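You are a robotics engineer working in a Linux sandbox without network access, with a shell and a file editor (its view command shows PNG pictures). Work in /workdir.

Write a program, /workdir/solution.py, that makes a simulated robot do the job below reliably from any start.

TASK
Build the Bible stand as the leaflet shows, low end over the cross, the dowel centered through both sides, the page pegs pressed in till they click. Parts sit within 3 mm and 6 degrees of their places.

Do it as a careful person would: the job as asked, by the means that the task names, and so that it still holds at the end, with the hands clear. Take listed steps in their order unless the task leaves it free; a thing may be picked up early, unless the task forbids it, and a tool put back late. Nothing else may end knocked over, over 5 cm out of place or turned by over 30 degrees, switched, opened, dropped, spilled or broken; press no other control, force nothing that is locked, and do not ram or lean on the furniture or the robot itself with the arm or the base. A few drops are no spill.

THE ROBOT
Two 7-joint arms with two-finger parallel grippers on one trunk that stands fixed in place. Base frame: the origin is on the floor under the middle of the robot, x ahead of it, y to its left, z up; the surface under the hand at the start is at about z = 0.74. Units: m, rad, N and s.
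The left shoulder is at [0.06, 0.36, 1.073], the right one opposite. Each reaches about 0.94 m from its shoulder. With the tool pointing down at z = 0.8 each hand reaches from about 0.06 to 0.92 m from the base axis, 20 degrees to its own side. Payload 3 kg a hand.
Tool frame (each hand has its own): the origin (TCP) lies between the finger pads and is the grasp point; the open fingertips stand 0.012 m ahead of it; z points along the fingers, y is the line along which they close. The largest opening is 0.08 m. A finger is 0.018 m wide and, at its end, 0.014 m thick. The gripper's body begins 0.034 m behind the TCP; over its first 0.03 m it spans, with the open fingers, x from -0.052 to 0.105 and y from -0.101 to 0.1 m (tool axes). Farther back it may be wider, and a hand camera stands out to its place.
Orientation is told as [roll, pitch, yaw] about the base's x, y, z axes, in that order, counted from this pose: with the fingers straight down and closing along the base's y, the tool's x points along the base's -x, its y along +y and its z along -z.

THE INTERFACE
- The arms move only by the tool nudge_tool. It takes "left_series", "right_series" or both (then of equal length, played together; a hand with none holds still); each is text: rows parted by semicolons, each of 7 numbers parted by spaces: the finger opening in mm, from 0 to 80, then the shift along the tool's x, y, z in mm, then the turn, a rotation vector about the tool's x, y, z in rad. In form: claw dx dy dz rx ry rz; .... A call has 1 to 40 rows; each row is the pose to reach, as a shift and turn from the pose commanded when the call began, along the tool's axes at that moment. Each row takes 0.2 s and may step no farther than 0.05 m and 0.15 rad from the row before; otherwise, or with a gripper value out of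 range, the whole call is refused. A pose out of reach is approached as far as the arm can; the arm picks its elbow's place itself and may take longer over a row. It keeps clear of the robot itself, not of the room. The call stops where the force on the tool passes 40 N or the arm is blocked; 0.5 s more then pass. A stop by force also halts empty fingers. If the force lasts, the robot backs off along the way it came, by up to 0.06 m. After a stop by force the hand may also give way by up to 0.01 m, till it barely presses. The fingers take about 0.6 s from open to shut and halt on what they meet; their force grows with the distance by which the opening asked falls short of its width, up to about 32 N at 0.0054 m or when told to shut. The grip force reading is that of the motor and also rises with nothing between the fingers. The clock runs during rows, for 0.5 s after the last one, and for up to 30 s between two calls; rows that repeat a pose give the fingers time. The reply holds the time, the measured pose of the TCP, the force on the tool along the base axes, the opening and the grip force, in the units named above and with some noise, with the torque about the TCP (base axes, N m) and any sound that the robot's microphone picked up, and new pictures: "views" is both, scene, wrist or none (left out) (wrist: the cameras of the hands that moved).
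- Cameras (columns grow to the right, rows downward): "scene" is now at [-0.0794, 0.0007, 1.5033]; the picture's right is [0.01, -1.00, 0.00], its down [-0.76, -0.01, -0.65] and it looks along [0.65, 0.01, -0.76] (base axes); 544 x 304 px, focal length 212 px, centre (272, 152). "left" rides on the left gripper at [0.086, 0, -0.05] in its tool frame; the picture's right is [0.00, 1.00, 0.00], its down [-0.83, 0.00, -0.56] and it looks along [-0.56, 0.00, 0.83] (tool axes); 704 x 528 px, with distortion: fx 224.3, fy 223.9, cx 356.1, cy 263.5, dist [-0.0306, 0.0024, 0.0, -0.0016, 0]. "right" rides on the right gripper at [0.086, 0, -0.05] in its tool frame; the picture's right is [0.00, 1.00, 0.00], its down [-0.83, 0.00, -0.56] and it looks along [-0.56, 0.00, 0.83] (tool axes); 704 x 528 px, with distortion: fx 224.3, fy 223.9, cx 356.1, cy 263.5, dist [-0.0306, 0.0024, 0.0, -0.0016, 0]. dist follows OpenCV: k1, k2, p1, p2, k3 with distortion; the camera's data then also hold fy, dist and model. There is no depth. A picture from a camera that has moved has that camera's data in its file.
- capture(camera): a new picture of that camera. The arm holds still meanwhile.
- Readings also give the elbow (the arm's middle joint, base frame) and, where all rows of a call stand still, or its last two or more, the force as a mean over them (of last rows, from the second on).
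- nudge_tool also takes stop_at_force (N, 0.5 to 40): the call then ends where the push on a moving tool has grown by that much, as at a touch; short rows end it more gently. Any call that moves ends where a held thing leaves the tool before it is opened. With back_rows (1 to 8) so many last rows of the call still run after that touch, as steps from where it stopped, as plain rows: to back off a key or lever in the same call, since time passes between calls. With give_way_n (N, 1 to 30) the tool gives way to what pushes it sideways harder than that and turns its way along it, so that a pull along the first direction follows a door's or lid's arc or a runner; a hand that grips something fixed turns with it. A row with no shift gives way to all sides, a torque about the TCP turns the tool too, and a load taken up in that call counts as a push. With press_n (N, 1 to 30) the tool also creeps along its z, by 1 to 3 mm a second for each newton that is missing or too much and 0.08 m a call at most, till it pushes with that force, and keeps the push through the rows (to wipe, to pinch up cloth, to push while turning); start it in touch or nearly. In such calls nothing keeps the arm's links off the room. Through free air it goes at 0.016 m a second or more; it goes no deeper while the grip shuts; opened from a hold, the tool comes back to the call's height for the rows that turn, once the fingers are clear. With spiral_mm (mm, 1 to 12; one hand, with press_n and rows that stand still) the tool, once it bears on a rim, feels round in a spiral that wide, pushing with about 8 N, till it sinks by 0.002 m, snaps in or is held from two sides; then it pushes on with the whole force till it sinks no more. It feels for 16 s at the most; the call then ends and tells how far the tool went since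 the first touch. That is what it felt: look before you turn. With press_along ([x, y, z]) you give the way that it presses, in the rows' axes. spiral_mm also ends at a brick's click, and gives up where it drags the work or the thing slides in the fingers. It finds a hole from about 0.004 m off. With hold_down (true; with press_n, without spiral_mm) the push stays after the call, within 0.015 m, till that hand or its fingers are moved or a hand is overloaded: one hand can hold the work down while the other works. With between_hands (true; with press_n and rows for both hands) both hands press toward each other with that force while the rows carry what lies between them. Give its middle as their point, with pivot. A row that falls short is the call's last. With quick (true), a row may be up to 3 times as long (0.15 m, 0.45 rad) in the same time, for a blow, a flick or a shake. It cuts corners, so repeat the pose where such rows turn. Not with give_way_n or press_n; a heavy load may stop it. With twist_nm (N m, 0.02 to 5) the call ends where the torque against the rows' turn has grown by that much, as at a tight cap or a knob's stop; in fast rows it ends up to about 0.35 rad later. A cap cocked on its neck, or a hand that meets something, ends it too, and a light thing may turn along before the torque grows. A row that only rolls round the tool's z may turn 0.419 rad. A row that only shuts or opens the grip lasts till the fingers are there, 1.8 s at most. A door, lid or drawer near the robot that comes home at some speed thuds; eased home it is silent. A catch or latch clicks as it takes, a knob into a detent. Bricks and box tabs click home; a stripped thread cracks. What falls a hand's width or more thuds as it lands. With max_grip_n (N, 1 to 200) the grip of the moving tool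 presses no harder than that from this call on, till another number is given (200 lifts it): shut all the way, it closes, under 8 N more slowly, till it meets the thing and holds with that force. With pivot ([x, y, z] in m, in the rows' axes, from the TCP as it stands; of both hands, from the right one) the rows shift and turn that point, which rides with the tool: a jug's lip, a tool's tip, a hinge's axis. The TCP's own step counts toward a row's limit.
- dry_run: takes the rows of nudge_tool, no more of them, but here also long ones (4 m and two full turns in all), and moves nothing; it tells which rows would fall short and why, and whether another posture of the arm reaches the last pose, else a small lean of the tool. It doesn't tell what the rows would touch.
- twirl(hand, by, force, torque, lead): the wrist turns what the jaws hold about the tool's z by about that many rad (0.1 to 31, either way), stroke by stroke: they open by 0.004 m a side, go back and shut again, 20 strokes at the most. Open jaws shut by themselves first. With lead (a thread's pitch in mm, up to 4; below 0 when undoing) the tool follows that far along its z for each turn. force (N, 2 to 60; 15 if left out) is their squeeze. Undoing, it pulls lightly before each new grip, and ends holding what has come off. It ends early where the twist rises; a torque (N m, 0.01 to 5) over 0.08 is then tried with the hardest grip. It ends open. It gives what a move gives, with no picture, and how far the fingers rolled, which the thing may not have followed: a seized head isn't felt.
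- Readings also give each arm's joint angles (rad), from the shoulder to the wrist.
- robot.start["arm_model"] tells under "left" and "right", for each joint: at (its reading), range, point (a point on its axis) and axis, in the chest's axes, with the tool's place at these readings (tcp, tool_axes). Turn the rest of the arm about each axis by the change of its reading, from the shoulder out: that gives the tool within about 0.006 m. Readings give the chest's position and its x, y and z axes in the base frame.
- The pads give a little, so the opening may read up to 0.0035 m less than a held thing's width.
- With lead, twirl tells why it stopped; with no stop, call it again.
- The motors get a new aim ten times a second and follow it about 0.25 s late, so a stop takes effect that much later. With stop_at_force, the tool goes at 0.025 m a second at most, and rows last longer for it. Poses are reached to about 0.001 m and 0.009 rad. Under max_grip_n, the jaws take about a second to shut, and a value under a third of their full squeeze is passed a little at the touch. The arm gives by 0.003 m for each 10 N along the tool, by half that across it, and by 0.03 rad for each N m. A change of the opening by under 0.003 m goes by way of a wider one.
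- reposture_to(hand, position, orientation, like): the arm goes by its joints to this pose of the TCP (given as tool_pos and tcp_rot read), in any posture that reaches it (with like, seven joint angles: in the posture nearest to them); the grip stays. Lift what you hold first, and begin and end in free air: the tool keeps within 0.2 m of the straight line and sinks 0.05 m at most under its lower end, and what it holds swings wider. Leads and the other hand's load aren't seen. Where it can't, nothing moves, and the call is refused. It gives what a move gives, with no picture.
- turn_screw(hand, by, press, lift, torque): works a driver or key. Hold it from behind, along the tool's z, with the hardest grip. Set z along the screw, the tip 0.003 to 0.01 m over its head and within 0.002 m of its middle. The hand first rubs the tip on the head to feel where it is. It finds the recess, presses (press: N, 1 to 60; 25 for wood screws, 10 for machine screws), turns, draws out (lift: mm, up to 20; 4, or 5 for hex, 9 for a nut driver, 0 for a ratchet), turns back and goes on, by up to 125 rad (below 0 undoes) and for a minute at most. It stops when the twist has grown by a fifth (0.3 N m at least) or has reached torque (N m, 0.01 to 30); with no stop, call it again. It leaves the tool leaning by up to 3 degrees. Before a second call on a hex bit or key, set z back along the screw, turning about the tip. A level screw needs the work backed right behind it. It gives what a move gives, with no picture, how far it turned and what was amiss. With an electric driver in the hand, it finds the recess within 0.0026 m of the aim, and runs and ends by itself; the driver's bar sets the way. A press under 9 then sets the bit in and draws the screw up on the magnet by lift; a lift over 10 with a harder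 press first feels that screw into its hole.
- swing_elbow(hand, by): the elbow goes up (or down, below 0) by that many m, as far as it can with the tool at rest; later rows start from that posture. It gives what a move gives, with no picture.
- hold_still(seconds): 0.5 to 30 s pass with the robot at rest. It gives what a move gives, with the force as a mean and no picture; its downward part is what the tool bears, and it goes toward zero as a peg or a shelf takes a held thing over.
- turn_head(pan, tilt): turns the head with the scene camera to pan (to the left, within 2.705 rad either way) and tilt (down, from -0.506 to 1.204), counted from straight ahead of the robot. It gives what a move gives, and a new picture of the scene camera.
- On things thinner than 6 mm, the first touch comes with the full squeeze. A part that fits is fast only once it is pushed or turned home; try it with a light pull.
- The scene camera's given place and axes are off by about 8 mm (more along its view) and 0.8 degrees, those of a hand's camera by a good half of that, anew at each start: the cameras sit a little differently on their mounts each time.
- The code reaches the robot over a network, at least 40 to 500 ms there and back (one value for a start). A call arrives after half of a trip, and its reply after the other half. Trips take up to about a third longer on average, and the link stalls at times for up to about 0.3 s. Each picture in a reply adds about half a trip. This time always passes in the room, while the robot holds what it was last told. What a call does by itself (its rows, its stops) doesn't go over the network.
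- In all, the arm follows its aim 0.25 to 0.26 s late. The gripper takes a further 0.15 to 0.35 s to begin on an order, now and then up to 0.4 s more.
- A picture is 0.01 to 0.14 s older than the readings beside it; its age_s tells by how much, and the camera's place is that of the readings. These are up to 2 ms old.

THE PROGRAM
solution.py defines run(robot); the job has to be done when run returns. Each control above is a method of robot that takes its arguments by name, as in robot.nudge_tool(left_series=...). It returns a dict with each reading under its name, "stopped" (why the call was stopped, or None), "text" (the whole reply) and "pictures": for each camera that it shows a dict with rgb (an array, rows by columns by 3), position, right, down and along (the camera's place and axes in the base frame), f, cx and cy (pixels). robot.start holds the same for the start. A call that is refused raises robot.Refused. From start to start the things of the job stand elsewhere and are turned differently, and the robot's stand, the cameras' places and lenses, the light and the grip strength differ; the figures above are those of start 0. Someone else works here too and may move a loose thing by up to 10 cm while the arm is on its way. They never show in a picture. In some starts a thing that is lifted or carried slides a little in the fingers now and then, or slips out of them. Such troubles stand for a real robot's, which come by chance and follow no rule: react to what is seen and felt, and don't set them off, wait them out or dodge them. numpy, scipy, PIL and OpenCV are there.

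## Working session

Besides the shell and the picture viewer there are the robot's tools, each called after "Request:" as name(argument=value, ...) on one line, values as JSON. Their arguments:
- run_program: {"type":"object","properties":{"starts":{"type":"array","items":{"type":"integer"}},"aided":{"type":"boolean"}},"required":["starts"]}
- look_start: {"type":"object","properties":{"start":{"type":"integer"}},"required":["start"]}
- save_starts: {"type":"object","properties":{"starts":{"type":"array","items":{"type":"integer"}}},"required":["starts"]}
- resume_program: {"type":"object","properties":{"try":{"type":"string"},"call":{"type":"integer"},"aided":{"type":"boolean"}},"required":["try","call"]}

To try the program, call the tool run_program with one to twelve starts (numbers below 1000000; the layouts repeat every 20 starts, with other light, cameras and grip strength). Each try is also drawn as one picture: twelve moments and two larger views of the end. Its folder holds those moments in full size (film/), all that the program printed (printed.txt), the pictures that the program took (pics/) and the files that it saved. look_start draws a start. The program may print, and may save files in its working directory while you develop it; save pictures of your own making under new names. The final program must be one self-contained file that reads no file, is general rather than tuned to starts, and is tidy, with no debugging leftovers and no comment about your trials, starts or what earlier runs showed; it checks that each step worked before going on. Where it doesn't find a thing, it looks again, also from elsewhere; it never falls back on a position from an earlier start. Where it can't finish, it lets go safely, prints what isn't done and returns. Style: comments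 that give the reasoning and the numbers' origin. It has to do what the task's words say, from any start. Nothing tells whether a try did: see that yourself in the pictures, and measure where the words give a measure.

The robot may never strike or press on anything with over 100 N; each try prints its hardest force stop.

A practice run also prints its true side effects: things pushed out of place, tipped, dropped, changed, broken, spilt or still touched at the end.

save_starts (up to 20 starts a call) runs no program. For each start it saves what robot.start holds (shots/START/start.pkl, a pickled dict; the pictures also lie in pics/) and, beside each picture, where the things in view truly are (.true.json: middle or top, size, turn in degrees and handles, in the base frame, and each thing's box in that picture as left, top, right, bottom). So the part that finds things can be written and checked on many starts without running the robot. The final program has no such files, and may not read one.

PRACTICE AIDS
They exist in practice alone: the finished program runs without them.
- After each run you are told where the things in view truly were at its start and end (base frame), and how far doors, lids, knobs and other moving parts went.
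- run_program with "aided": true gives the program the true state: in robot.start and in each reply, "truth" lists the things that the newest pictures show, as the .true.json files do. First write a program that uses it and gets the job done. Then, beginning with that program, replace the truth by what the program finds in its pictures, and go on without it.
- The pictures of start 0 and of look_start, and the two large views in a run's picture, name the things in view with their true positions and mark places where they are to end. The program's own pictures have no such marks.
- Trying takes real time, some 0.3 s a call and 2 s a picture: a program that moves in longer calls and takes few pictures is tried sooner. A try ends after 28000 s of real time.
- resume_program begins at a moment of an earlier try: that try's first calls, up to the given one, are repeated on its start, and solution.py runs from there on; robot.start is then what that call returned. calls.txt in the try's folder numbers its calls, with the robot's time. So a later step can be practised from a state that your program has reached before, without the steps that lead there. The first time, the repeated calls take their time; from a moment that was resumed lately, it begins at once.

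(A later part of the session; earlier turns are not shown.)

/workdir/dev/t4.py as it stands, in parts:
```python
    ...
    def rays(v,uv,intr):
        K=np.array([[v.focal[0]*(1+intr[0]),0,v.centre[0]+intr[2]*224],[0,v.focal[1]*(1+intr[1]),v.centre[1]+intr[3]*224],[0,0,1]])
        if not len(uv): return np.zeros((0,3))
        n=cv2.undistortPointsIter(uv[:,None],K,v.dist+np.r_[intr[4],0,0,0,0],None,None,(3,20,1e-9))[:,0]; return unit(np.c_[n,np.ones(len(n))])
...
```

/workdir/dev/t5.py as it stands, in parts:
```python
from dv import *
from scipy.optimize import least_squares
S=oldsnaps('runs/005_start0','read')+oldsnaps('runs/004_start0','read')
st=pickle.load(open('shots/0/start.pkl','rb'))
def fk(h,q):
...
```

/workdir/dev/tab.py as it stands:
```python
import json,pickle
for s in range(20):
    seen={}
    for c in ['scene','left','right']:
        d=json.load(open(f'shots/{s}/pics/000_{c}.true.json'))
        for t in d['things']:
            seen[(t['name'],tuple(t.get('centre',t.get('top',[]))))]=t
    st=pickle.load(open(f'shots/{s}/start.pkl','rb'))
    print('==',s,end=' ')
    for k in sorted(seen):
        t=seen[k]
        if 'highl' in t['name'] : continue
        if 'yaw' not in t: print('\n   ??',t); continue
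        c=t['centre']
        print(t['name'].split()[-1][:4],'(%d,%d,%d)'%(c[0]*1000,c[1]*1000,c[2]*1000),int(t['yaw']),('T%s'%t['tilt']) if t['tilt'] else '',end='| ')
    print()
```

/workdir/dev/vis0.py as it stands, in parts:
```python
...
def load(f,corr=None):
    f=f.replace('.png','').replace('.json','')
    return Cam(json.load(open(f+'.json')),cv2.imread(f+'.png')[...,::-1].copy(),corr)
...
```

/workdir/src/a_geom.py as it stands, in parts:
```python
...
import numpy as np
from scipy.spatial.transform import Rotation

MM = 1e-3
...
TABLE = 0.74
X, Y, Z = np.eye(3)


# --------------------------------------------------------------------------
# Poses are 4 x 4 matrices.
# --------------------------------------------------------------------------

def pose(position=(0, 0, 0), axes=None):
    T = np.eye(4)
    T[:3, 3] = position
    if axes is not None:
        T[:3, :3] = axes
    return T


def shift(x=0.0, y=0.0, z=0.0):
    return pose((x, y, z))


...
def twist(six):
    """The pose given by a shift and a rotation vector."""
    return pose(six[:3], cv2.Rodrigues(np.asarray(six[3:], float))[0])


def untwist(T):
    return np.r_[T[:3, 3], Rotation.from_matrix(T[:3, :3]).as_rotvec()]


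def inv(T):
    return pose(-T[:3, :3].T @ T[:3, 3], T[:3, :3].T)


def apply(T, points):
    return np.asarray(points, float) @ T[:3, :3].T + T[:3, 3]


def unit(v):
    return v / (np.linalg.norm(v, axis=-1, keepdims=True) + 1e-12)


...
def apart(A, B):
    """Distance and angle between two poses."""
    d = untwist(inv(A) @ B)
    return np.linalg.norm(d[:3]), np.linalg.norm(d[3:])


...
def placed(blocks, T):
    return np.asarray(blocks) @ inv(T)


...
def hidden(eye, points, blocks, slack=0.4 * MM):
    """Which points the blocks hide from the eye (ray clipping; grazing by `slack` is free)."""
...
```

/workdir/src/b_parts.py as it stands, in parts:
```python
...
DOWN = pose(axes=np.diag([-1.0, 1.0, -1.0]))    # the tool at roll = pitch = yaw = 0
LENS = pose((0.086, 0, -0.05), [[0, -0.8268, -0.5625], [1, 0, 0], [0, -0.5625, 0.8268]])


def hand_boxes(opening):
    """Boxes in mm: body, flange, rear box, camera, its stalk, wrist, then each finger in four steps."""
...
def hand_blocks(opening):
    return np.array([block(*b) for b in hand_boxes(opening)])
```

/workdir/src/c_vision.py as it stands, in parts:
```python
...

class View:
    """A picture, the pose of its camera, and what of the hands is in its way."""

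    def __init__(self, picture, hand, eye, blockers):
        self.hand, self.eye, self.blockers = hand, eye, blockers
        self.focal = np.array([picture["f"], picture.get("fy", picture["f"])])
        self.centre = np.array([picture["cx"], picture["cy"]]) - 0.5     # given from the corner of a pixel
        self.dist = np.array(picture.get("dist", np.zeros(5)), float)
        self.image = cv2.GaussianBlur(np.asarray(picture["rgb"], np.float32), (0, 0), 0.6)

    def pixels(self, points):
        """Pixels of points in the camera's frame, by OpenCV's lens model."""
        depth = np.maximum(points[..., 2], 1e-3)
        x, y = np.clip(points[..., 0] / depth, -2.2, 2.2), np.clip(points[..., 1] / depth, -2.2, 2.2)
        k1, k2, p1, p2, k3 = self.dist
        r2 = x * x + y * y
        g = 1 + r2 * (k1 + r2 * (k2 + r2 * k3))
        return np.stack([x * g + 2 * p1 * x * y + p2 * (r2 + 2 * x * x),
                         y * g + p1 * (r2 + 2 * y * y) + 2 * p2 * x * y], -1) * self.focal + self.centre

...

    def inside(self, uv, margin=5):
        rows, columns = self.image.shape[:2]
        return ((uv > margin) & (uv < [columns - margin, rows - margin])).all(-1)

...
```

View /workdir/dev/a.png

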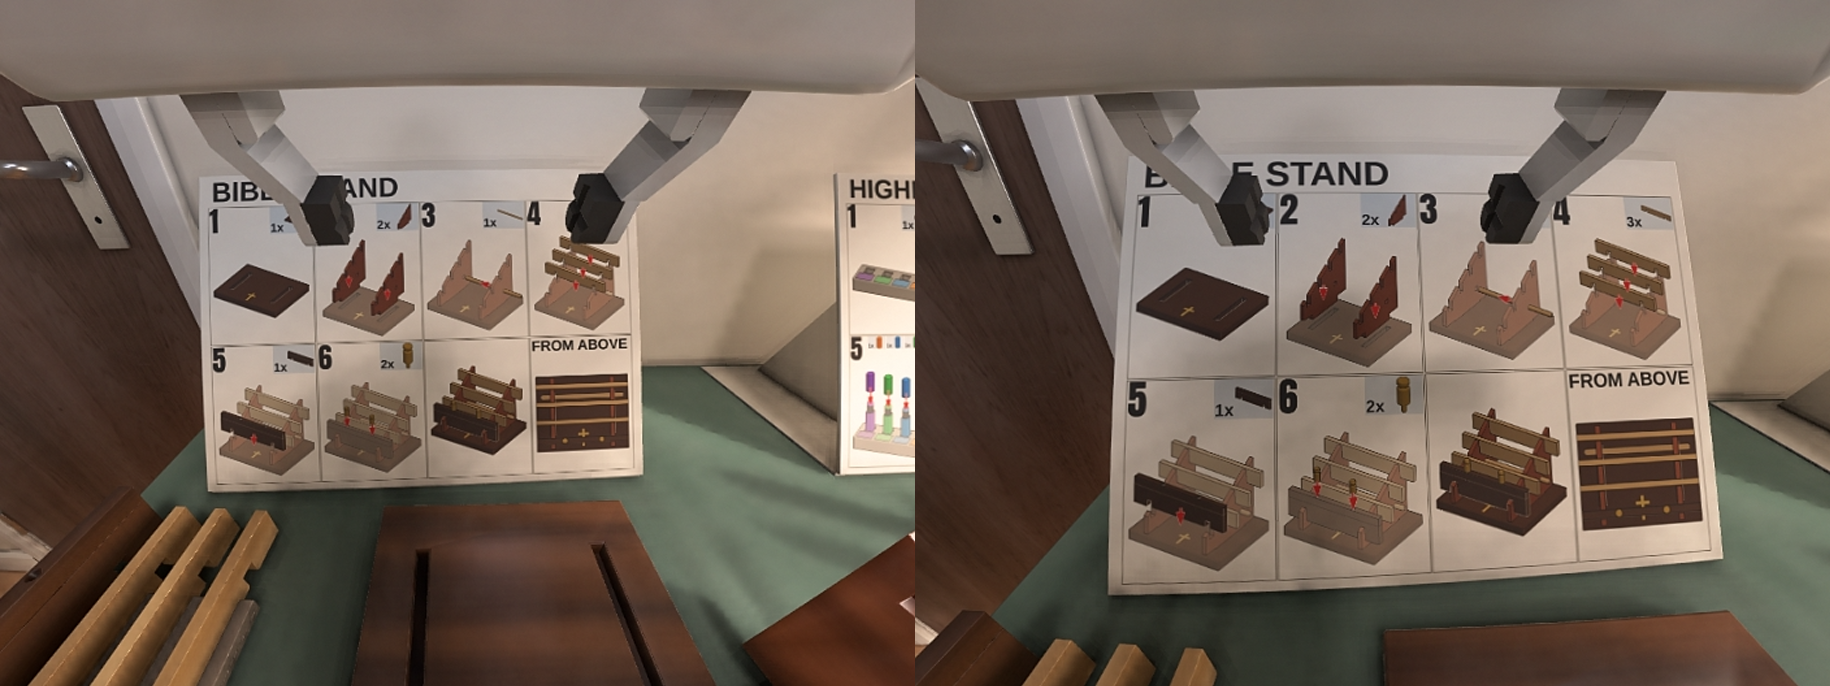

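```bash
cd /workdir && cat >> src/c_vision.py <<'EOF'


def calibrate(views):
    """How a hand's camera sits on its mount, from points matched between its pictures.

    The two rays to one point must meet. The views are turned far against each other,
    which tells all six numbers of the mount to about 0.2 mm and 0.5 mrad.
    """
    sift = cv2.SIFT_create(contrastThreshold=0.015, enable_precise_upscale=True)
    features = []
    for view in views:
        points, marks = sift.detectAndCompute(cv2.cvtColor(view.rgb, cv2.COLOR_RGB2GRAY), view.free().astype(np.uint8))
        features.append((view.rays(cv2.KeyPoint_convert(points)), marks) if len(points) > 1 else None)
    pairs = [(i, j, features[i][0][a.queryIdx], features[j][0][a.trainIdx])
             for i in range(len(views)) for j in range(i) if features[i] and features[j]
             for a, b in cv2.BFMatcher().knnMatch(features[i][1], features[j][1], k=2) if a.distance < 0.75 * b.distance]
    if len(pairs) < 50:
        raise Trouble("the pictures have too little in common to check the camera")
    first, second, ray1, ray2 = map(np.array, zip(*pairs))
    nominal = np.array([view.nominal for view in views])

    def misses(x, keep):
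        eyes = nominal @ twist(x)
        a, b = eyes[first[keep]], eyes[second[keep]]
        u, v = np.einsum("nij,nj->ni", a[:, :3, :3], ray1[keep]), np.einsum("nij,nj->ni", b[:, :3, :3], ray2[keep])
        across_u, across_v = np.cross(a[:, :3, 3] - b[:, :3, 3], u), np.cross(a[:, :3, 3] - b[:, :3, 3], v)
        return views[0].focal[0] * (u * across_v).sum(1) / np.sqrt((across_u ** 2 + across_v ** 2).sum(1))

    x = np.zeros(6)
    for pixels in (10, 3, 1.2):
        keep = np.abs(misses(x, slice(None))) < pixels
        x = least_squares(misses, x, loss="cauchy", f_scale=pixels / 3, x_scale=0.01, args=(keep,)).x
    return twist(x)
EOF
python3 - <<'EOF'
import re
p='/workdir/src/c_vision.py'; s=open(p).read()
old=s[s.index('class View:'):s.index('    def pixels(self, points):')]
new='''class View:
    """A picture, the pose of its camera, and what of the hands is in its way."""

    def __init__(self, picture, nominal, mount, blockers):
        self.nominal, self.eye, self.blockers = nominal, nominal @ mount, blockers
        self.focal = np.array([picture["f"], picture.get("fy", picture["f"])])
        self.centre = np.array([picture["cx"], picture["cy"]]) - 0.5     # given from the corner of a pixel
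        self.dist = np.array(picture.get("dist", np.zeros(5)), float)
        self.rgb = np.ascontiguousarray(picture["rgb"], np.uint8)
        self.image = cv2.GaussianBlur(self.rgb.astype(np.float32), (0, 0), 0.6)

'''
s=s.replace(old,new)
s=s.replace('''    def inside(self, uv, margin=5):''','''    def rays(self, uv):
        """Directions in the camera's frame."""
        flat = (np.asarray(uv, float).reshape(-1, 1, 2) - self.centre) / self.focal
        flat = cv2.undistortPointsIter(flat, np.eye(3), self.dist, None, None, (cv2.TERM_CRITERIA_COUNT, 10, 0))[:, 0]
        return unit(np.c_[flat, np.ones(len(flat))])

    def free(self):
        """The pixels that no hand covers, worked out in squares of 8 pixels."""
        rows, columns = self.rgb.shape[:2]
        uv = np.stack(np.meshgrid(np.arange(4, columns, 8), np.arange(4, rows, 8)), -1)
        covered = hidden(self.eye[:3, 3], apply(self.eye, self.rays(uv)), self.blockers, slack=-2 * MM)
        covered = cv2.dilate(covered.reshape(uv.shape[:2]).astype(np.uint8), np.ones((3, 3)))
        return cv2.resize(covered, (columns, rows), interpolation=cv2.INTER_NEAREST) == 0

    def inside(self, uv, margin=5):''')
open(p,'w').write(s)
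p='/workdir/src/a_geom.py'; s=open(p).read()
s=s.replace('''from scipy.spatial.transform import Rotation
''','''from scipy.optimize import least_squares
from scipy.spatial.transform import Rotation
''').replace('''X, Y, Z = np.eye(3)
''','''X, Y, Z = np.eye(3)


class Trouble(Exception):
    """A step did not work out."""
''')
open(p,'w').write(s)
EOF
cat > src/d_arms.py <<'EOF'


# --------------------------------------------------------------------------
# Moving an arm.
# --------------------------------------------------------------------------

def hand_pose(position, yaw=0.0, pitch=0.0, roll=0.0):
    return pose(position, Rotation.from_euler("xyz", [roll, pitch, yaw]).as_matrix()) @ DOWN


def hand_angles(tool):
    """Yaw, pitch and roll."""
    return Rotation.from_matrix((tool @ DOWN)[:3, :3]).as_euler("xyz")[::-1]


def eye_pose(position, yaw, elevation):
    """The tool's pose that puts its camera at this position, looking so far below the horizon."""
    axes = hand_pose((0, 0, 0), yaw, elevation - LENS_ELEVATION)
    return shift(*(position - apply(axes, LENS[:3, 3]))) @ axes


def raised(T, height):
    return shift(z=max(0.0, height - T[2, 3])) @ T


class Arm:
    """Moves are worked out from the measured pose, so errors do not add up."""

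    def __init__(self, robot, name):
        self.robot, self.name = robot, name
        self.sign = 1 if name == "left" else -1
        self.opening = 80.0
        self.mount, self.offsets = np.eye(4), []
        self.part, self.grip = None, None       # what it holds, and the pose of that in the tool's frame
        self.read(robot.start)

    def read(self, reply):
        self.tool = hand_pose(reply[self.name + "_tool_pos"], *reply[self.name + "_tcp_rot"][::-1])
        self.width = reply[self.name + "_gripper_width"] / MM
        self.force = np.array(reply.get(self.name + "_mean force") or reply[self.name + "_wrist_force"])
        self.text = reply.get("text") or ""
        if self.part:
            self.part.pose = self.tool @ self.grip

    def play(self, poses, **options):
        """Runs one row for each pose; returns why it stopped early, or None."""
        for first in range(0, len(poses), 40):
            rows = [untwist(inv(self.tool) @ T) / [MM, MM, MM, 1, 1, 1] for T in poses[first:first + 40]]
            series = "; ".join(f"{self.opening:.1f} " + " ".join(f"{v:.4f}" for v in row) for row in rows)
            reply = self.robot.nudge_tool(**{self.name + "_series": series}, views="none", **options)
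            self.read(reply)
            if self.part and self.width < 2:
                part, self.part = self.part, None
                raise Trouble(f"the {part.shape.name} slipped out of the fingers")
            if reply["stopped"]:
                return reply["stopped"]
        return None

    def path(self, goals, pace):
        """Straight lines through the goals. The yaw is swept as a number, so the wrist never winds up."""
        poses, start = [], self.tool
        for goal in goals:
            a, b = np.r_[start[:3, 3], hand_angles(start)], np.r_[goal[:3, 3], hand_angles(goal)]
            count = int(max(np.linalg.norm(b[:3] - a[:3]) / pace, np.abs(b[3:] - a[3:]).sum() / 0.13)) + 1
            poses += [hand_pose(row[:3], *row[3:]) for row in np.linspace(a, b, count + 1)[1:]]
            start = goal
        return poses

    def move(self, *goals, pace=35 * MM):
        """Through free air; the last pose is repeated till the arm, which lags by 0.25 s, is at rest."""
        poses = self.path(goals, pace)
        stopped = self.play(poses + poses[-1:] * 2)
        if stopped or apart(self.tool, goals[-1])[0] > 8 * MM:
            raise Trouble(f"the {self.name} arm did not get where it should: {stopped or 'out of reach'}")

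    def travel(self, goal, height):
        """Up to a height that clears the table's things, across, and down."""
        self.move(raised(self.tool, height), raised(goal, height), goal)

    def settle(self, goal, tip=(0, 0, 0), way=Z, tolerance=0.35 * MM):
        """Brings a point that rides with the tool onto the line through its goal along `way`.

        The arm answers in steps of about 1 mm and 9 mrad, so this corrects by a share of
        the measured error till that is small, and leaves the turn alone once it is within a step.
        """
        for attempt in range(14):
            miss = apply(goal, tip) - apply(self.tool, tip)
            angles = untwist(inv(self.tool) @ goal)[3:]
            angles[np.abs(angles) < (0.005 if attempt < 8 else 0.009)] = 0
            along = miss @ way
            if not angles.any() and abs(along) < 1.2 * MM and np.linalg.norm(miss - along * way) < tolerance * (1 + attempt / 10):
                return
            share = 1.0 if np.linalg.norm(miss) > 2 * MM else 0.6
            aim = shift(*share * miss) @ self.tool @ shift(*tip) @ twist(np.r_[0, 0, 0, 0.8 * angles]) @ inv(shift(*tip))
            self.play(self.path([aim], 10 * MM) + [aim])

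    def slide(self, vector, pace, force):
        """A straight move that ends at a touch; returns whether it did.

        A stop takes 0.25 s, and the arm pushes 3 N harder for each mm it goes on,
        so where a touch is likely the pace (m a row) should be about 1 mm.
        """
        count = int(np.linalg.norm(vector) / pace) + 1
        poses = [shift(*vector * min(1, k / count)) @ self.tool for k in range(1, count + 3)]
        return self.play(poses, stop_at_force=force) is not None

    def fingers(self, opening):
        self.opening = opening
        self.play([self.tool] * 4)

    def blocks(self):
        return placed(hand_blocks(self.width), self.tool)

    def capture(self, other):
        """A picture's camera data are steadier than the readings, but lie beside them by a fixed offset."""
        picture = self.robot.capture(camera=self.name)["pictures"][self.name]
        axes = Rotation.from_matrix(np.c_[picture["right"], picture["down"], picture["along"]]).as_matrix()
        self.offsets.append(picture["position"] - apply(self.tool, LENS[:3, 3]))
        nominal = pose(picture["position"] - np.mean(self.offsets, 0), axes)
        own = np.delete(self.blocks(), CAMERA_BOXES, 0)
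        return View(picture, nominal, self.mount, np.concatenate([own, other.blocks()]))
EOF
python3 - <<'EOF'
p='/workdir/src/b_parts.py'; s=open(p).read()
s=s.replace('''[0, -0.5625, 0.8268]])
''','''[0, -0.5625, 0.8268]])
LENS_ELEVATION = np.arctan2(0.8268, 0.5625)     # how far below the horizon the camera then looks
CAMERA_BOXES = [3, 4]
''')
open(p,'w').write(s)
EOF
python3 - <<'EOF'
import pickle,numpy as np
r=pickle.load(open('/workdir/runs/005_start0/'+sorted(__import__('os').listdir('/workdir/runs/005_start0'))[8],'rb'))
(h,d),=r['pictures'].items()
print({k:v for k,v in d.items() if k!='rgb'})
print(r['state']['text'])
from scipy.spatial.transform import Rotation as R
T=R.from_euler('xyz',r['state'][h+'_tcp_rot']).as_matrix()@np.diag([-1,1,-1.])
print(T.T@np.c_[d['right'],d['down'],d['along']])
EOF
python3 dev/tab.py | cut -c1-260
```

```text
{'position': array([ 0.5891, -0.008 ,  0.9179]), 'right': array([-2.6e-03,  1.0e+00, -7.0e-04]), 'down': array([0.9841, 0.0026, 0.1776]), 'along': array([ 1.776e-01, -2.000e-04, -9.841e-01]), 'f': 224.3, 'cx': 356.1, 'cy': 263.5, 'fy': 223.9, 'dist': array([-0.0306,  0.0024,  0.    , -0.0016,  0.    ]), 'model': 'radial', 'age_s': 0.018}
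t: 11.9
left_tool_pos: [0.3999, 0.4183, 1.1016]
left_tcp_rot: [0.0, 0.0, 0.0]
left_wrist_force: [-0.4, 0.0, 0.0]
left_mean force: [-0.02, 0.09, -0.03]
left_ft_torque: [0.02, 0.01, 0.01]
left_gripper_width: 0.0802
left_gripper_force: 0.0
left_joint angles: [0.003, -0.675, -0.152, 2.611, -0.101, 1.203, -0.077]
left_elbow: [-0.0767, 0.3731, 1.3696]
right_tool_pos: [0.648, -0.0068, 0.8364]
right_tcp_rot: [-0.002, 0.419, 0.002]
right_wrist_force: [-0.3, -0.5, 0.1]
right_mean force: [0.33, -0.16, 0.08]
right_ft_torque: [0.01, 0.02, -0.01]
right_gripper_width: 0.08
right_gripper_force: 0.0
right_joint angles: [0.312, 0.983, 0.278, 1.152, -0.031, 1.398, 0.522]
right_elbow: [0.3427, -0.2441, 1.1823]
right joints allow a turn about the tool's z of: [1.745, -4.538]
chest position: [0.0002, -0.0001, 1.0728]
chest axes: [[1.0, 0.0, 0.0], [0.0, 1.0, 0.0], [0.0, 0.0, 1.0]]
head pan, tilt: [0.009, 0.857]
[[ 2.63301202e-04 -8.26718550e-01 -5.62614534e-01]
 [ 1.00000297e+00 -4.93437478e-04  1.09823246e-03]
 [-1.11645274e-03 -5.62616677e-01  8.26715362e-01]]
== 0 ledg (604,292,772) -1 | dowe (497,74,757) -89 | rail (602,190,760) -1 | rail (603,224,760) -1 | rail (603,258,760) -1 | peg (437,0,757) -53 | peg (442,129,757) 55 | hold (603,241,746) -1 | hold (558,-177,748) 14 | side (553,-158,815) -76 | side (562,-195,
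== 1 ledg (519,297,772) -3 | dowe (395,70,757) -86 | rail (513,195,760) -3 | rail (515,229,760) -3 | rail (517,263,760) -3 | peg (416,-236,757) 43 | peg (524,-236,757) 67 | hold (516,246,746) -3 | hold (546,-159,748) 3 | side (545,-140,815) -87 | side (547,-17
== 2 ledg (525,249,772) -1 | 
   ?? {'name': 'light switch rocker', 'centre': [0.833, 0.05, 1.193], 'handles': [[0.834, 0.05, 1.173]], 'moves': 'turns', 'axis': [0.0, -1.0, 0.0], 'pivot': [0.835, 0.05, 1.193], 'now': 7.0, 'shut_open': [-7.0, 7.0]}
dowe (383,98,757) -90 | rail (523,147,760) -1 | rail (524,181,760) -1 | rail (524,215,760) -1 | peg (355,-160,757) 89 | hold (524,198,746) -1 | hold (542,-247,748) -27 | side (534,-264,815) -117 | side (551,-230,815) -117 | plin (505,-33,751) -89 | 
== 3 ledg (558,184,772) 2 | dowe (408,2,757) -97 | rail (560,150,760) 2 | rail (561,116,760) 2 | rail (562,82,760) 2 | peg (421,-295,757) 121 | peg (478,-213,757) -165 | hold (560,133,746) 2 | hold (591,-252,748) -14 | side (587,-270,815) -104 | side (596,-233
== 4 ledg (496,359,772) 1 | dowe (413,53,757) -86 | rail (496,291,760) 1 | rail (496,325,760) 1 | rail (497,257,760) 1 | peg (478,75,757) -167 | peg (525,-77,757) 31 | hold (496,308,746) 1 | hold (541,-144,748) 4 | side (540,-125,815) -86 | side (542,-163,815)
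== 5 leaf (692,-69,873) -90 | ledg (469,192,772) -5 | 
   ?? {'name': 'door lever', 'centre': [0.822, 0.411, 1.021], 'handles': [[0.744, 0.442, 1.022]], 'moves': 'turns', 'axis': [-1.0, 0.0, 0.0], 'pivot': [0.802, 0.372, 1.02], 'now': -0.0, 'shut_open': [0.0, 40.0]}

   ?? {'name': 'light switch rocker', 'centre': [0.784, 0.0, 1.193], 'handles': [[0.784, 0.0, 1.173]], 'moves': 'turns', 'axis': [0.0, -1.0, 0.0], 'pivot': [0.785, 0.0, 1.193], 'now': 7.0, 'shut_open': [-7.0, 7.0]}
dowe (307,-47,757) -95 | rail (461,91,760) -5 | rail (464,124,760) -5 | rail (466,158,760) -5 | peg (350,-332,757) -60 | peg (380,-219,757) -110 | hold (465,141,746) -5 | hold (468,-273,748) -27 | side (459,-290,815) -117 | side (477,-256,815) -117 | plin (471
== 6 leaf (739,-14,873) -89 | ledg (522,200,772) -7 | rest (369,-156,748) -78 | dowe (357,-100,757) -78 | rail (510,99,760) -7 | rail (514,132,760) -7 | rail (518,166,760) -7 | peg (371,104,757) -106 | peg (599,-210,757) 151 | hold (516,149,746) -7 | hold (571
== 7 leaf (762,-142,873) -90 | ledg (526,204,772) -5 | 
   ?? {'name': 'door lever', 'centre': [0.922, 0.411, 1.021], 'handles': [[0.844, 0.442, 1.022]], 'moves': 'turns', 'axis': [-1.0, 0.0, 0.0], 'pivot': [0.902, 0.372, 1.02], 'now': -0.0, 'shut_open': [0.0, 40.0], 'box': [689, 442, 717, 462]}
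rest (435,-79,748) -92 | 
   ?? {'name': 'light switch rocker', 'centre': [0.884, 0.0, 1.193], 'handles': [[0.884, 0.0, 1.173]], 'moves': 'turns', 'axis': [0.0, -1.0, 0.0], 'pivot': [0.885, 0.0, 1.193], 'now': 7.0, 'shut_open': [-7.0, 7.0]}
dowe (437,-21,757) -92 | rail (516,102,760) -5 | rail (519,136,760) -5 | rail (522,170,760) -5 | peg (390,47,757) -94 | peg (558,-236,757) 134 | hold (521,153,746) -5 | hold (448,-274,748) 11 | side (444,-255,815) -79 | side (452,-293,815) -79 | plin (564,-92,
== 8 ledg (542,188,772) 0 | dowe (404,-18,757) -91 | rail (513,228,755) 176 | rail (542,86,760) 0 | rail (542,154,760) 0 | peg (396,-262,757) 90 | peg (642,-336,757) 149 | hold (542,137,746) 0 | hold (536,-239,748) -17 | side (531,-257,815) -107 | side (542,-2
== 9 leaf (716,-74,873) -89 | ledg (545,304,772) -5 | rest (387,15,748) -90 | dowe (387,72,757) -90 | rail (536,203,760) -5 | rail (539,237,760) -5 | rail (542,270,760) -5 | peg (333,147,757) -125 | peg (558,148,757) 50 | hold (541,254,746) -5 | hold (495,-187
== 10 ledg (604,238,772) 6 | rest (480,-95,748) -94 | dowe (483,-37,757) -94 | rail (607,204,760) 6 | rail (611,170,760) 6 | rail (614,137,760) 6 | peg (558,-135,757) -136 | peg (667,-135,757) -98 | hold (609,187,746) 6 | hold (622,-227,748) 16 | side (617,-20
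== 11 ledg (612,208,772) -2 | rest (469,-107,748) -100 | dowe (479,-50,757) -100 | rail (608,106,760) -2 | rail (609,140,760) -2 | rail (610,174,760) -2 | peg (432,104,757) 43 | peg (500,-265,757) -129 | hold (610,157,746) -2 | hold (628,-287,748) 11 | side (6
== 12 leaf (691,-50,873) -90 | ledg (492,285,772) -1 | 
   ?? {'name': 'door lever', 'centre': [0.822, 0.512, 1.021], 'handles': [[0.744, 0.542, 1.022]], 'moves': 'turns', 'axis': [-1.0, 0.0, 0.0], 'pivot': [0.802, 0.472, 1.02], 'now': -0.0, 'shut_open': [0.0, 40.0]}
dowe (338,82,757) -90 | rail (473,332,755) -4 | rail (490,183,760) -1 | rail (491,251,760) -1 | hold (491,234,746) -1 | hold (451,-208,748) 6 | side (449,-190,815) -84 | side (453,-227,815) -84 | plin (482,23,751) -93 | 
== 13 leaf (686,-13,873) -89 | ledg (453,251,772) 0 | rest (353,-27,748) -95 | dowe (359,30,757) -95 | rail (453,149,760) 0 | rail (453,183,760) 0 | rail (453,217,760) 0 | peg (457,-152,757) 162 | hold (453,200,746) 0 | hold (459,-254,748) 16 | side (454,-236,
== 14 leaf (739,-7,873) -90 | ledg (469,306,772) 2 | dowe (386,62,757) -102 | rail (471,272,760) 2 | rail (472,238,760) 2 | rail (474,204,760) 2 | peg (518,-111,757) 176 | hold (471,255,746) 2 | hold (490,-186,748) -8 | side (488,-205,815) -98 | side (493,-167
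== 15 leaf (689,13,873) -90 | ledg (448,288,772) 1 | 
   ?? {'name': 'door lever', 'centre': [0.822, 0.512, 1.021], 'handles': [[0.744, 0.542, 1.022]], 'moves': 'turns', 'axis': [-1.0, 0.0, 0.0], 'pivot': [0.802, 0.472, 1.02], 'now': -0.0, 'shut_open': [0.0, 40.0]}
rest (353,33,748) -88 | dowe (351,91,757) -88 | rail (279,23,755) 89 | rail (449,254,760) 1 | rail (450,220,760) 1 | peg (290,186,757) -74 | peg (511,-212,757) -30 | hold (449,237,746) 1 | hold (458,-140,748) -5 | side (457,-159,815) -95 | side (460,-122,815) 
== 16 leaf (743,137,873) -90 | ledg (456,357,772) -2 | 
   ?? {'name': 'door lever', 'centre': [0.872, 0.562, 1.021], 'handles': [[0.794, 0.592, 1.022]], 'moves': 'turns', 'axis': [-1.0, 0.0, 0.0], 'pivot': [0.852, 0.522, 1.02], 'now': -0.0, 'shut_open': [0.0, 40.0]}
dowe (387,129,757) -88 | rail (337,106,755) -97 | rail (452,255,760) -2 | rail (455,323,760) -2 | peg (400,-170,757) -143 | peg (630,-137,757) -149 | hold (454,306,746) -2 | hold (489,-110,748) -1 | side (489,-129,815) -91 | side (490,-91,815) -91 | plin (535,
== 17 ledg (510,241,772) 7 | 
   ?? {'name': 'door lever', 'centre': [0.872, 0.512, 1.021], 'handles': [[0.794, 0.542, 1.022]], 'moves': 'turns', 'axis': [-1.0, 0.0, 0.0], 'pivot': [0.852, 0.472, 1.02], 'now': -0.0, 'shut_open': [0.0, 40.0]}
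dowe (357,90,757) -85 | rail (514,207,760) 7 | rail (519,173,760) 7 | rail (523,139,760) 7 | peg (418,48,757) 81 | hold (516,190,746) 7 | hold (429,-197,748) 22 | side (421,-179,815) -68 | side (436,-215,815) -68 | plin (542,-5,751) -92 | 
== 18 leaf (697,-183,873) -91 | ledg (460,148,772) 9 | 
   ?? {'name': 'door lever', 'centre': [0.822, 0.362, 1.021], 'handles': [[0.744, 0.392, 1.022]], 'moves': 'turns', 'axis': [-1.0, 0.0, 0.0], 'pivot': [0.802, 0.322, 1.02], 'now': -0.0, 'shut_open': [0.0, 40.0]}
dowe (307,-118,757) -88 | rail (465,114,760) 9 | rail (470,81,760) 9 | rail (475,47,760) 9 | peg (316,44,757) -170 | peg (388,-307,757) -73 | hold (467,98,746) 9 | hold (494,-336,748) 6 | side (492,-317,815) -84 | side (496,-355,815) -84 | plin (491,-130,751) 
== 19 leaf (797,25,873) -89 | ledg (545,337,772) -2 | 
   ?? {'name': 'light switch rocker', 'centre': [0.883, 0.15, 1.193], 'handles': [[0.884, 0.15, 1.173]], 'moves': 'turns', 'axis': [0.0, -1.0, 0.0], 'pivot': [0.885, 0.15, 1.193], 'now': 7.0, 'shut_open': [-7.0, 7.0]}
dowe (407,58,757) -83 | rail (542,235,760) -2 | rail (543,269,760) -2 | rail (544,303,760) -2 | peg (417,262,757) 8 | peg (637,-48,757) 54 | hold (544,286,746) -2 | hold (580,-118,748) -8 | side (577,-137,815) -98 | side (582,-99,815) -98 | plin (585,80,751) -
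```

```bash
cd /workdir && python3 - <<'EOF'
import pickle,numpy as np,json
s=pickle.load(open('shots/0/start.pkl','rb'))
print(s.keys())
for h in ('left','right'):
    m=s['arm_model'][h]
    print(h); 
    for k,v in m.items():
        if isinstance(v,list) and isinstance(v[0],dict):
            for j in v: print('  ',j)
        else: print('  ',k,v)
print(s['text'][-600:])
for s in range(20):
    seen={}
    for c in ['scene','left','right']:
        d=json.load(open(f'shots/{s}/pics/000_{c}.true.json'))
        for t in d['things']:
            seen[(t['name'],tuple(t.get('centre',t.get('top',[]))))]=t
    T=list(seen.values()); g=lambda n:[t for t in T if n in t['name']]
    p=g('plinth')[0]; P=np.array(p['centre']); a=np.radians(p['yaw']+90); R=np.array([[np.cos(a),np.sin(a)],[-np.sin(a),np.cos(a)]])
    f=lambda t:tuple(int(v) for v in np.rint(R@(np.array(t['centre'])-P)[:2]*1000))
    print(s,P[:2],p['yaw']+90,'dowel',[f(t) for t in g('dowel') if 'rest' not in t['name']],'pegs',[f(t) for t in g('peg')],'bar',sorted(f(t) for t in g('barrel')))
EOF
```

```text
dict_keys(['stopped', 'text', 't', 'left_tool_pos', 'left_tcp_rot', 'left_wrist_force', 'left_ft_torque', 'left_gripper_width', 'left_gripper_force', 'left_joint angles', 'left_elbow', 'right_tool_pos', 'right_tcp_rot', 'right_wrist_force', 'right_ft_torque', 'right_gripper_width', 'right_gripper_force', 'right_joint angles', 'right_elbow', 'chest position', 'chest axes', 'head pan, tilt', 'pictures', 'arm_model'])
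left
   at [0.20438, -0.26058, 0.14818, 2.39564, 0.04503, 1.00391, 0.32393]
   range [[-2.86234, 2.86234], [-1.72788, 1.72788], [-2.86234, 2.86234], [0.10472, 3.03687], [-2.86234, 2.86234], [-0.57596, 3.12414], [-3.64774, 2.07694]]
   point [[0.06, 0.36, 0.0], [0.06, 0.36, 0.0], [-0.0197, 0.3765, 0.3053], [0.055, 0.3486, 0.3264], [0.403, 0.228, 0.1897], [0.403, 0.228, 0.1897], [0.4864, 0.2001, 0.0828]]
   axis [[0.0, 0.0, -1.0], [0.203, 0.9792, 0.0], [0.2522, -0.0523, -0.9663], [0.3404, 0.9395, 0.038], [-0.8, 0.2681, 0.5368], [0.3178, 0.9482, 0.0], [-0.0001, 0.0, 1.0]]
   slides [False, False, False, False, False, False, False]
   tcp [0.4865, 0.2001, -0.0172]
   tool_axes [[-1.0, -0.0005, -0.0001], [-0.0005, 1.0, 0.0], [0.0001, 0.0, -1.0]]
right
   at [0.20036, -0.09652, 0.09338, 2.22355, 0.01065, 1.01439, 0.28746]
   range [[-2.86234, 2.86234], [-1.72788, 1.72788], [-2.86234, 2.86234], [0.10472, 3.03687], [-2.86234, 2.86234], [-0.57596, 3.12414], [-3.64774, 2.07694]]
   point [[0.06, -0.36, 0.0], [0.06, -0.36, 0.0], [0.0302, -0.3661, 0.3145], [0.1087, -0.3422, 0.3224], [0.4629, -0.2365, 0.1896], [0.4629, -0.2365, 0.1896], [0.5473, -0.2115, 0.0826]]
   axis [[0.0, 0.0, 1.0], [-0.199, 0.98, 0.0], [-0.0945, -0.0192, 0.9953], [-0.2891, 0.9572, -0.009], [0.8142, 0.241, -0.5283], [-0.2838, 0.9589, 0.0], [-0.0001, 0.0, -1.0]]
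   slides [False, False, False, False, False, False, False]
   tcp [0.5473, -0.2115, -0.0174]
   tool_axes [[-1.0, -0.0004, 0.0001], [-0.0004, 1.0, 0.0], [-0.0001, 0.0, -1.0]]
gripper_width: 0.0802
left_gripper_force: 0.0
left_joint angles: [0.204, -0.26, 0.148, 2.396, 0.045, 1.004, 0.325]
left_elbow: [0.0582, 0.3512, 1.4041]
right_tool_pos: [0.5473, -0.2113, 1.0555]
right_tcp_rot: [0.0, 0.0, 0.0]
right_wrist_force: [0.2, 0.5, 0.2]
right_ft_torque: [0.03, 0.02, -0.05]
right_gripper_width: 0.08
right_gripper_force: 0.0
right_joint angles: [0.201, -0.096, 0.094, 2.224, 0.01, 1.014, 0.288]
right_elbow: [0.1123, -0.3424, 1.3939]
chest position: [0.0001, -0.0001, 1.0728]
chest axes: [[1.0, 0.0004, 0.0], [-0.0004, 1.0, 0.0], [0.0, 0.0, 1.0]]
head pan, tilt: [0.009, 0.857]
0 [ 0.636 -0.007] 1.0 dowel [(-138, 83)] pegs [(-199, 10), (-192, 139)] bar [(-136, -374), (-78, -375), (-20, -376), (38, -377)]
1 [0.581 0.   ] 1.0 dowel [(-185, 73)] pegs [(-61, -235), (-169, -233)] bar [(-131, -381), (-73, -382), (-15, -383), (43, -384)]
2 [ 0.505 -0.033] 1.0 dowel [(-120, 133)] pegs [(-152, -124)] bar [(-105, -398), (-47, -399), (11, -400), (69, -401)]
3 [ 0.568 -0.067] 4.0 dowel [(-155, 80)] pegs [(-100, -139), (-163, -217)] bar [(-140, -407), (-82, -411), (-24, -415), (34, -419)]
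4 [0.59  0.079] 3.0 dowel [(-178, -17)] pegs [(-73, -152), (-112, 2)] bar [(-154, -404), (-96, -408), (-39, -411), (19, -414)]
5 [ 0.471 -0.062] -10.0 dowel [(-164, -14)] pegs [(-72, -287), (-62, -170)] bar [(75, -414)]
6 [ 0.527 -0.063] 7.0 dowel [(-173, -16)] pegs [(-134, 185), (54, -155)] bar [(-55, -416), (2, -423)]
7 [ 0.564 -0.092] -3.0 dowel [(-131, 64)] pegs [(-181, 130), (2, -144)] bar []
8 [ 0.565 -0.057] -9.0 dowel [(-165, 13)] pegs [(-135, -229), (120, -264)] bar [(-40, -438), (17, -429), (75, -420), (132, -410)]
9 [ 0.516 -0.009] -4.0 dowel [(-134, 72)] pegs [(31, 160), (-193, 143)] bar [(33, -373), (91, -369)]
10 [ 0.633 -0.007] 3.0 dowel [(-151, -22)] pegs [(-82, -124), (27, -130)] bar [(-148, -419), (-90, -422), (-32, -425)]
11 [ 0.62  -0.106] 8.0 dowel [(-132, 75)] pegs [(-157, 234), (-141, -141)] bar [(-164, -358), (-107, -366), (-49, -374)]
12 [0.482 0.023] -3.0 dowel [(-147, 51)] pegs [] bar [(-104, -412), (-46, -409), (12, -406), (70, -403)]
13 [0.489 0.004] 0.0 dowel [(-130, 26)] pegs [(-32, -156)] bar [(-74, -437), (-16, -437), (42, -437)]
14 [0.527 0.035] 2.0 dowel [(-140, 32)] pegs [(-14, -146)] bar [(-135, -414), (-77, -416), (-19, -418), (39, -420)]
15 [0.491 0.033] -4.0 dowel [(-144, 48)] pegs [(-211, 139), (37, -243)] bar [(11, -416)]
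16 [0.535 0.062] 7.0 dowel [(-139, 85)] pegs [(70, -209), (-162, -214)] bar [(-60, -391), (-2, -398)]
17 [ 0.542 -0.005] -2.0 dowel [(-188, 88)] pegs [(-126, 49)] bar [(-122, -382), (-64, -380), (-6, -378), (52, -376)]
18 [ 0.491 -0.13 ] 4.0 dowel [(-183, 25)] pegs [(-162, 186), (-115, -169)] bar [(-46, -401), (12, -405)]
19 [0.585 0.08 ] 0.0 dowel [(-178, -22)] pegs [(52, -128), (-168, 182)] bar [(-12, -413), (46, -413)]
```

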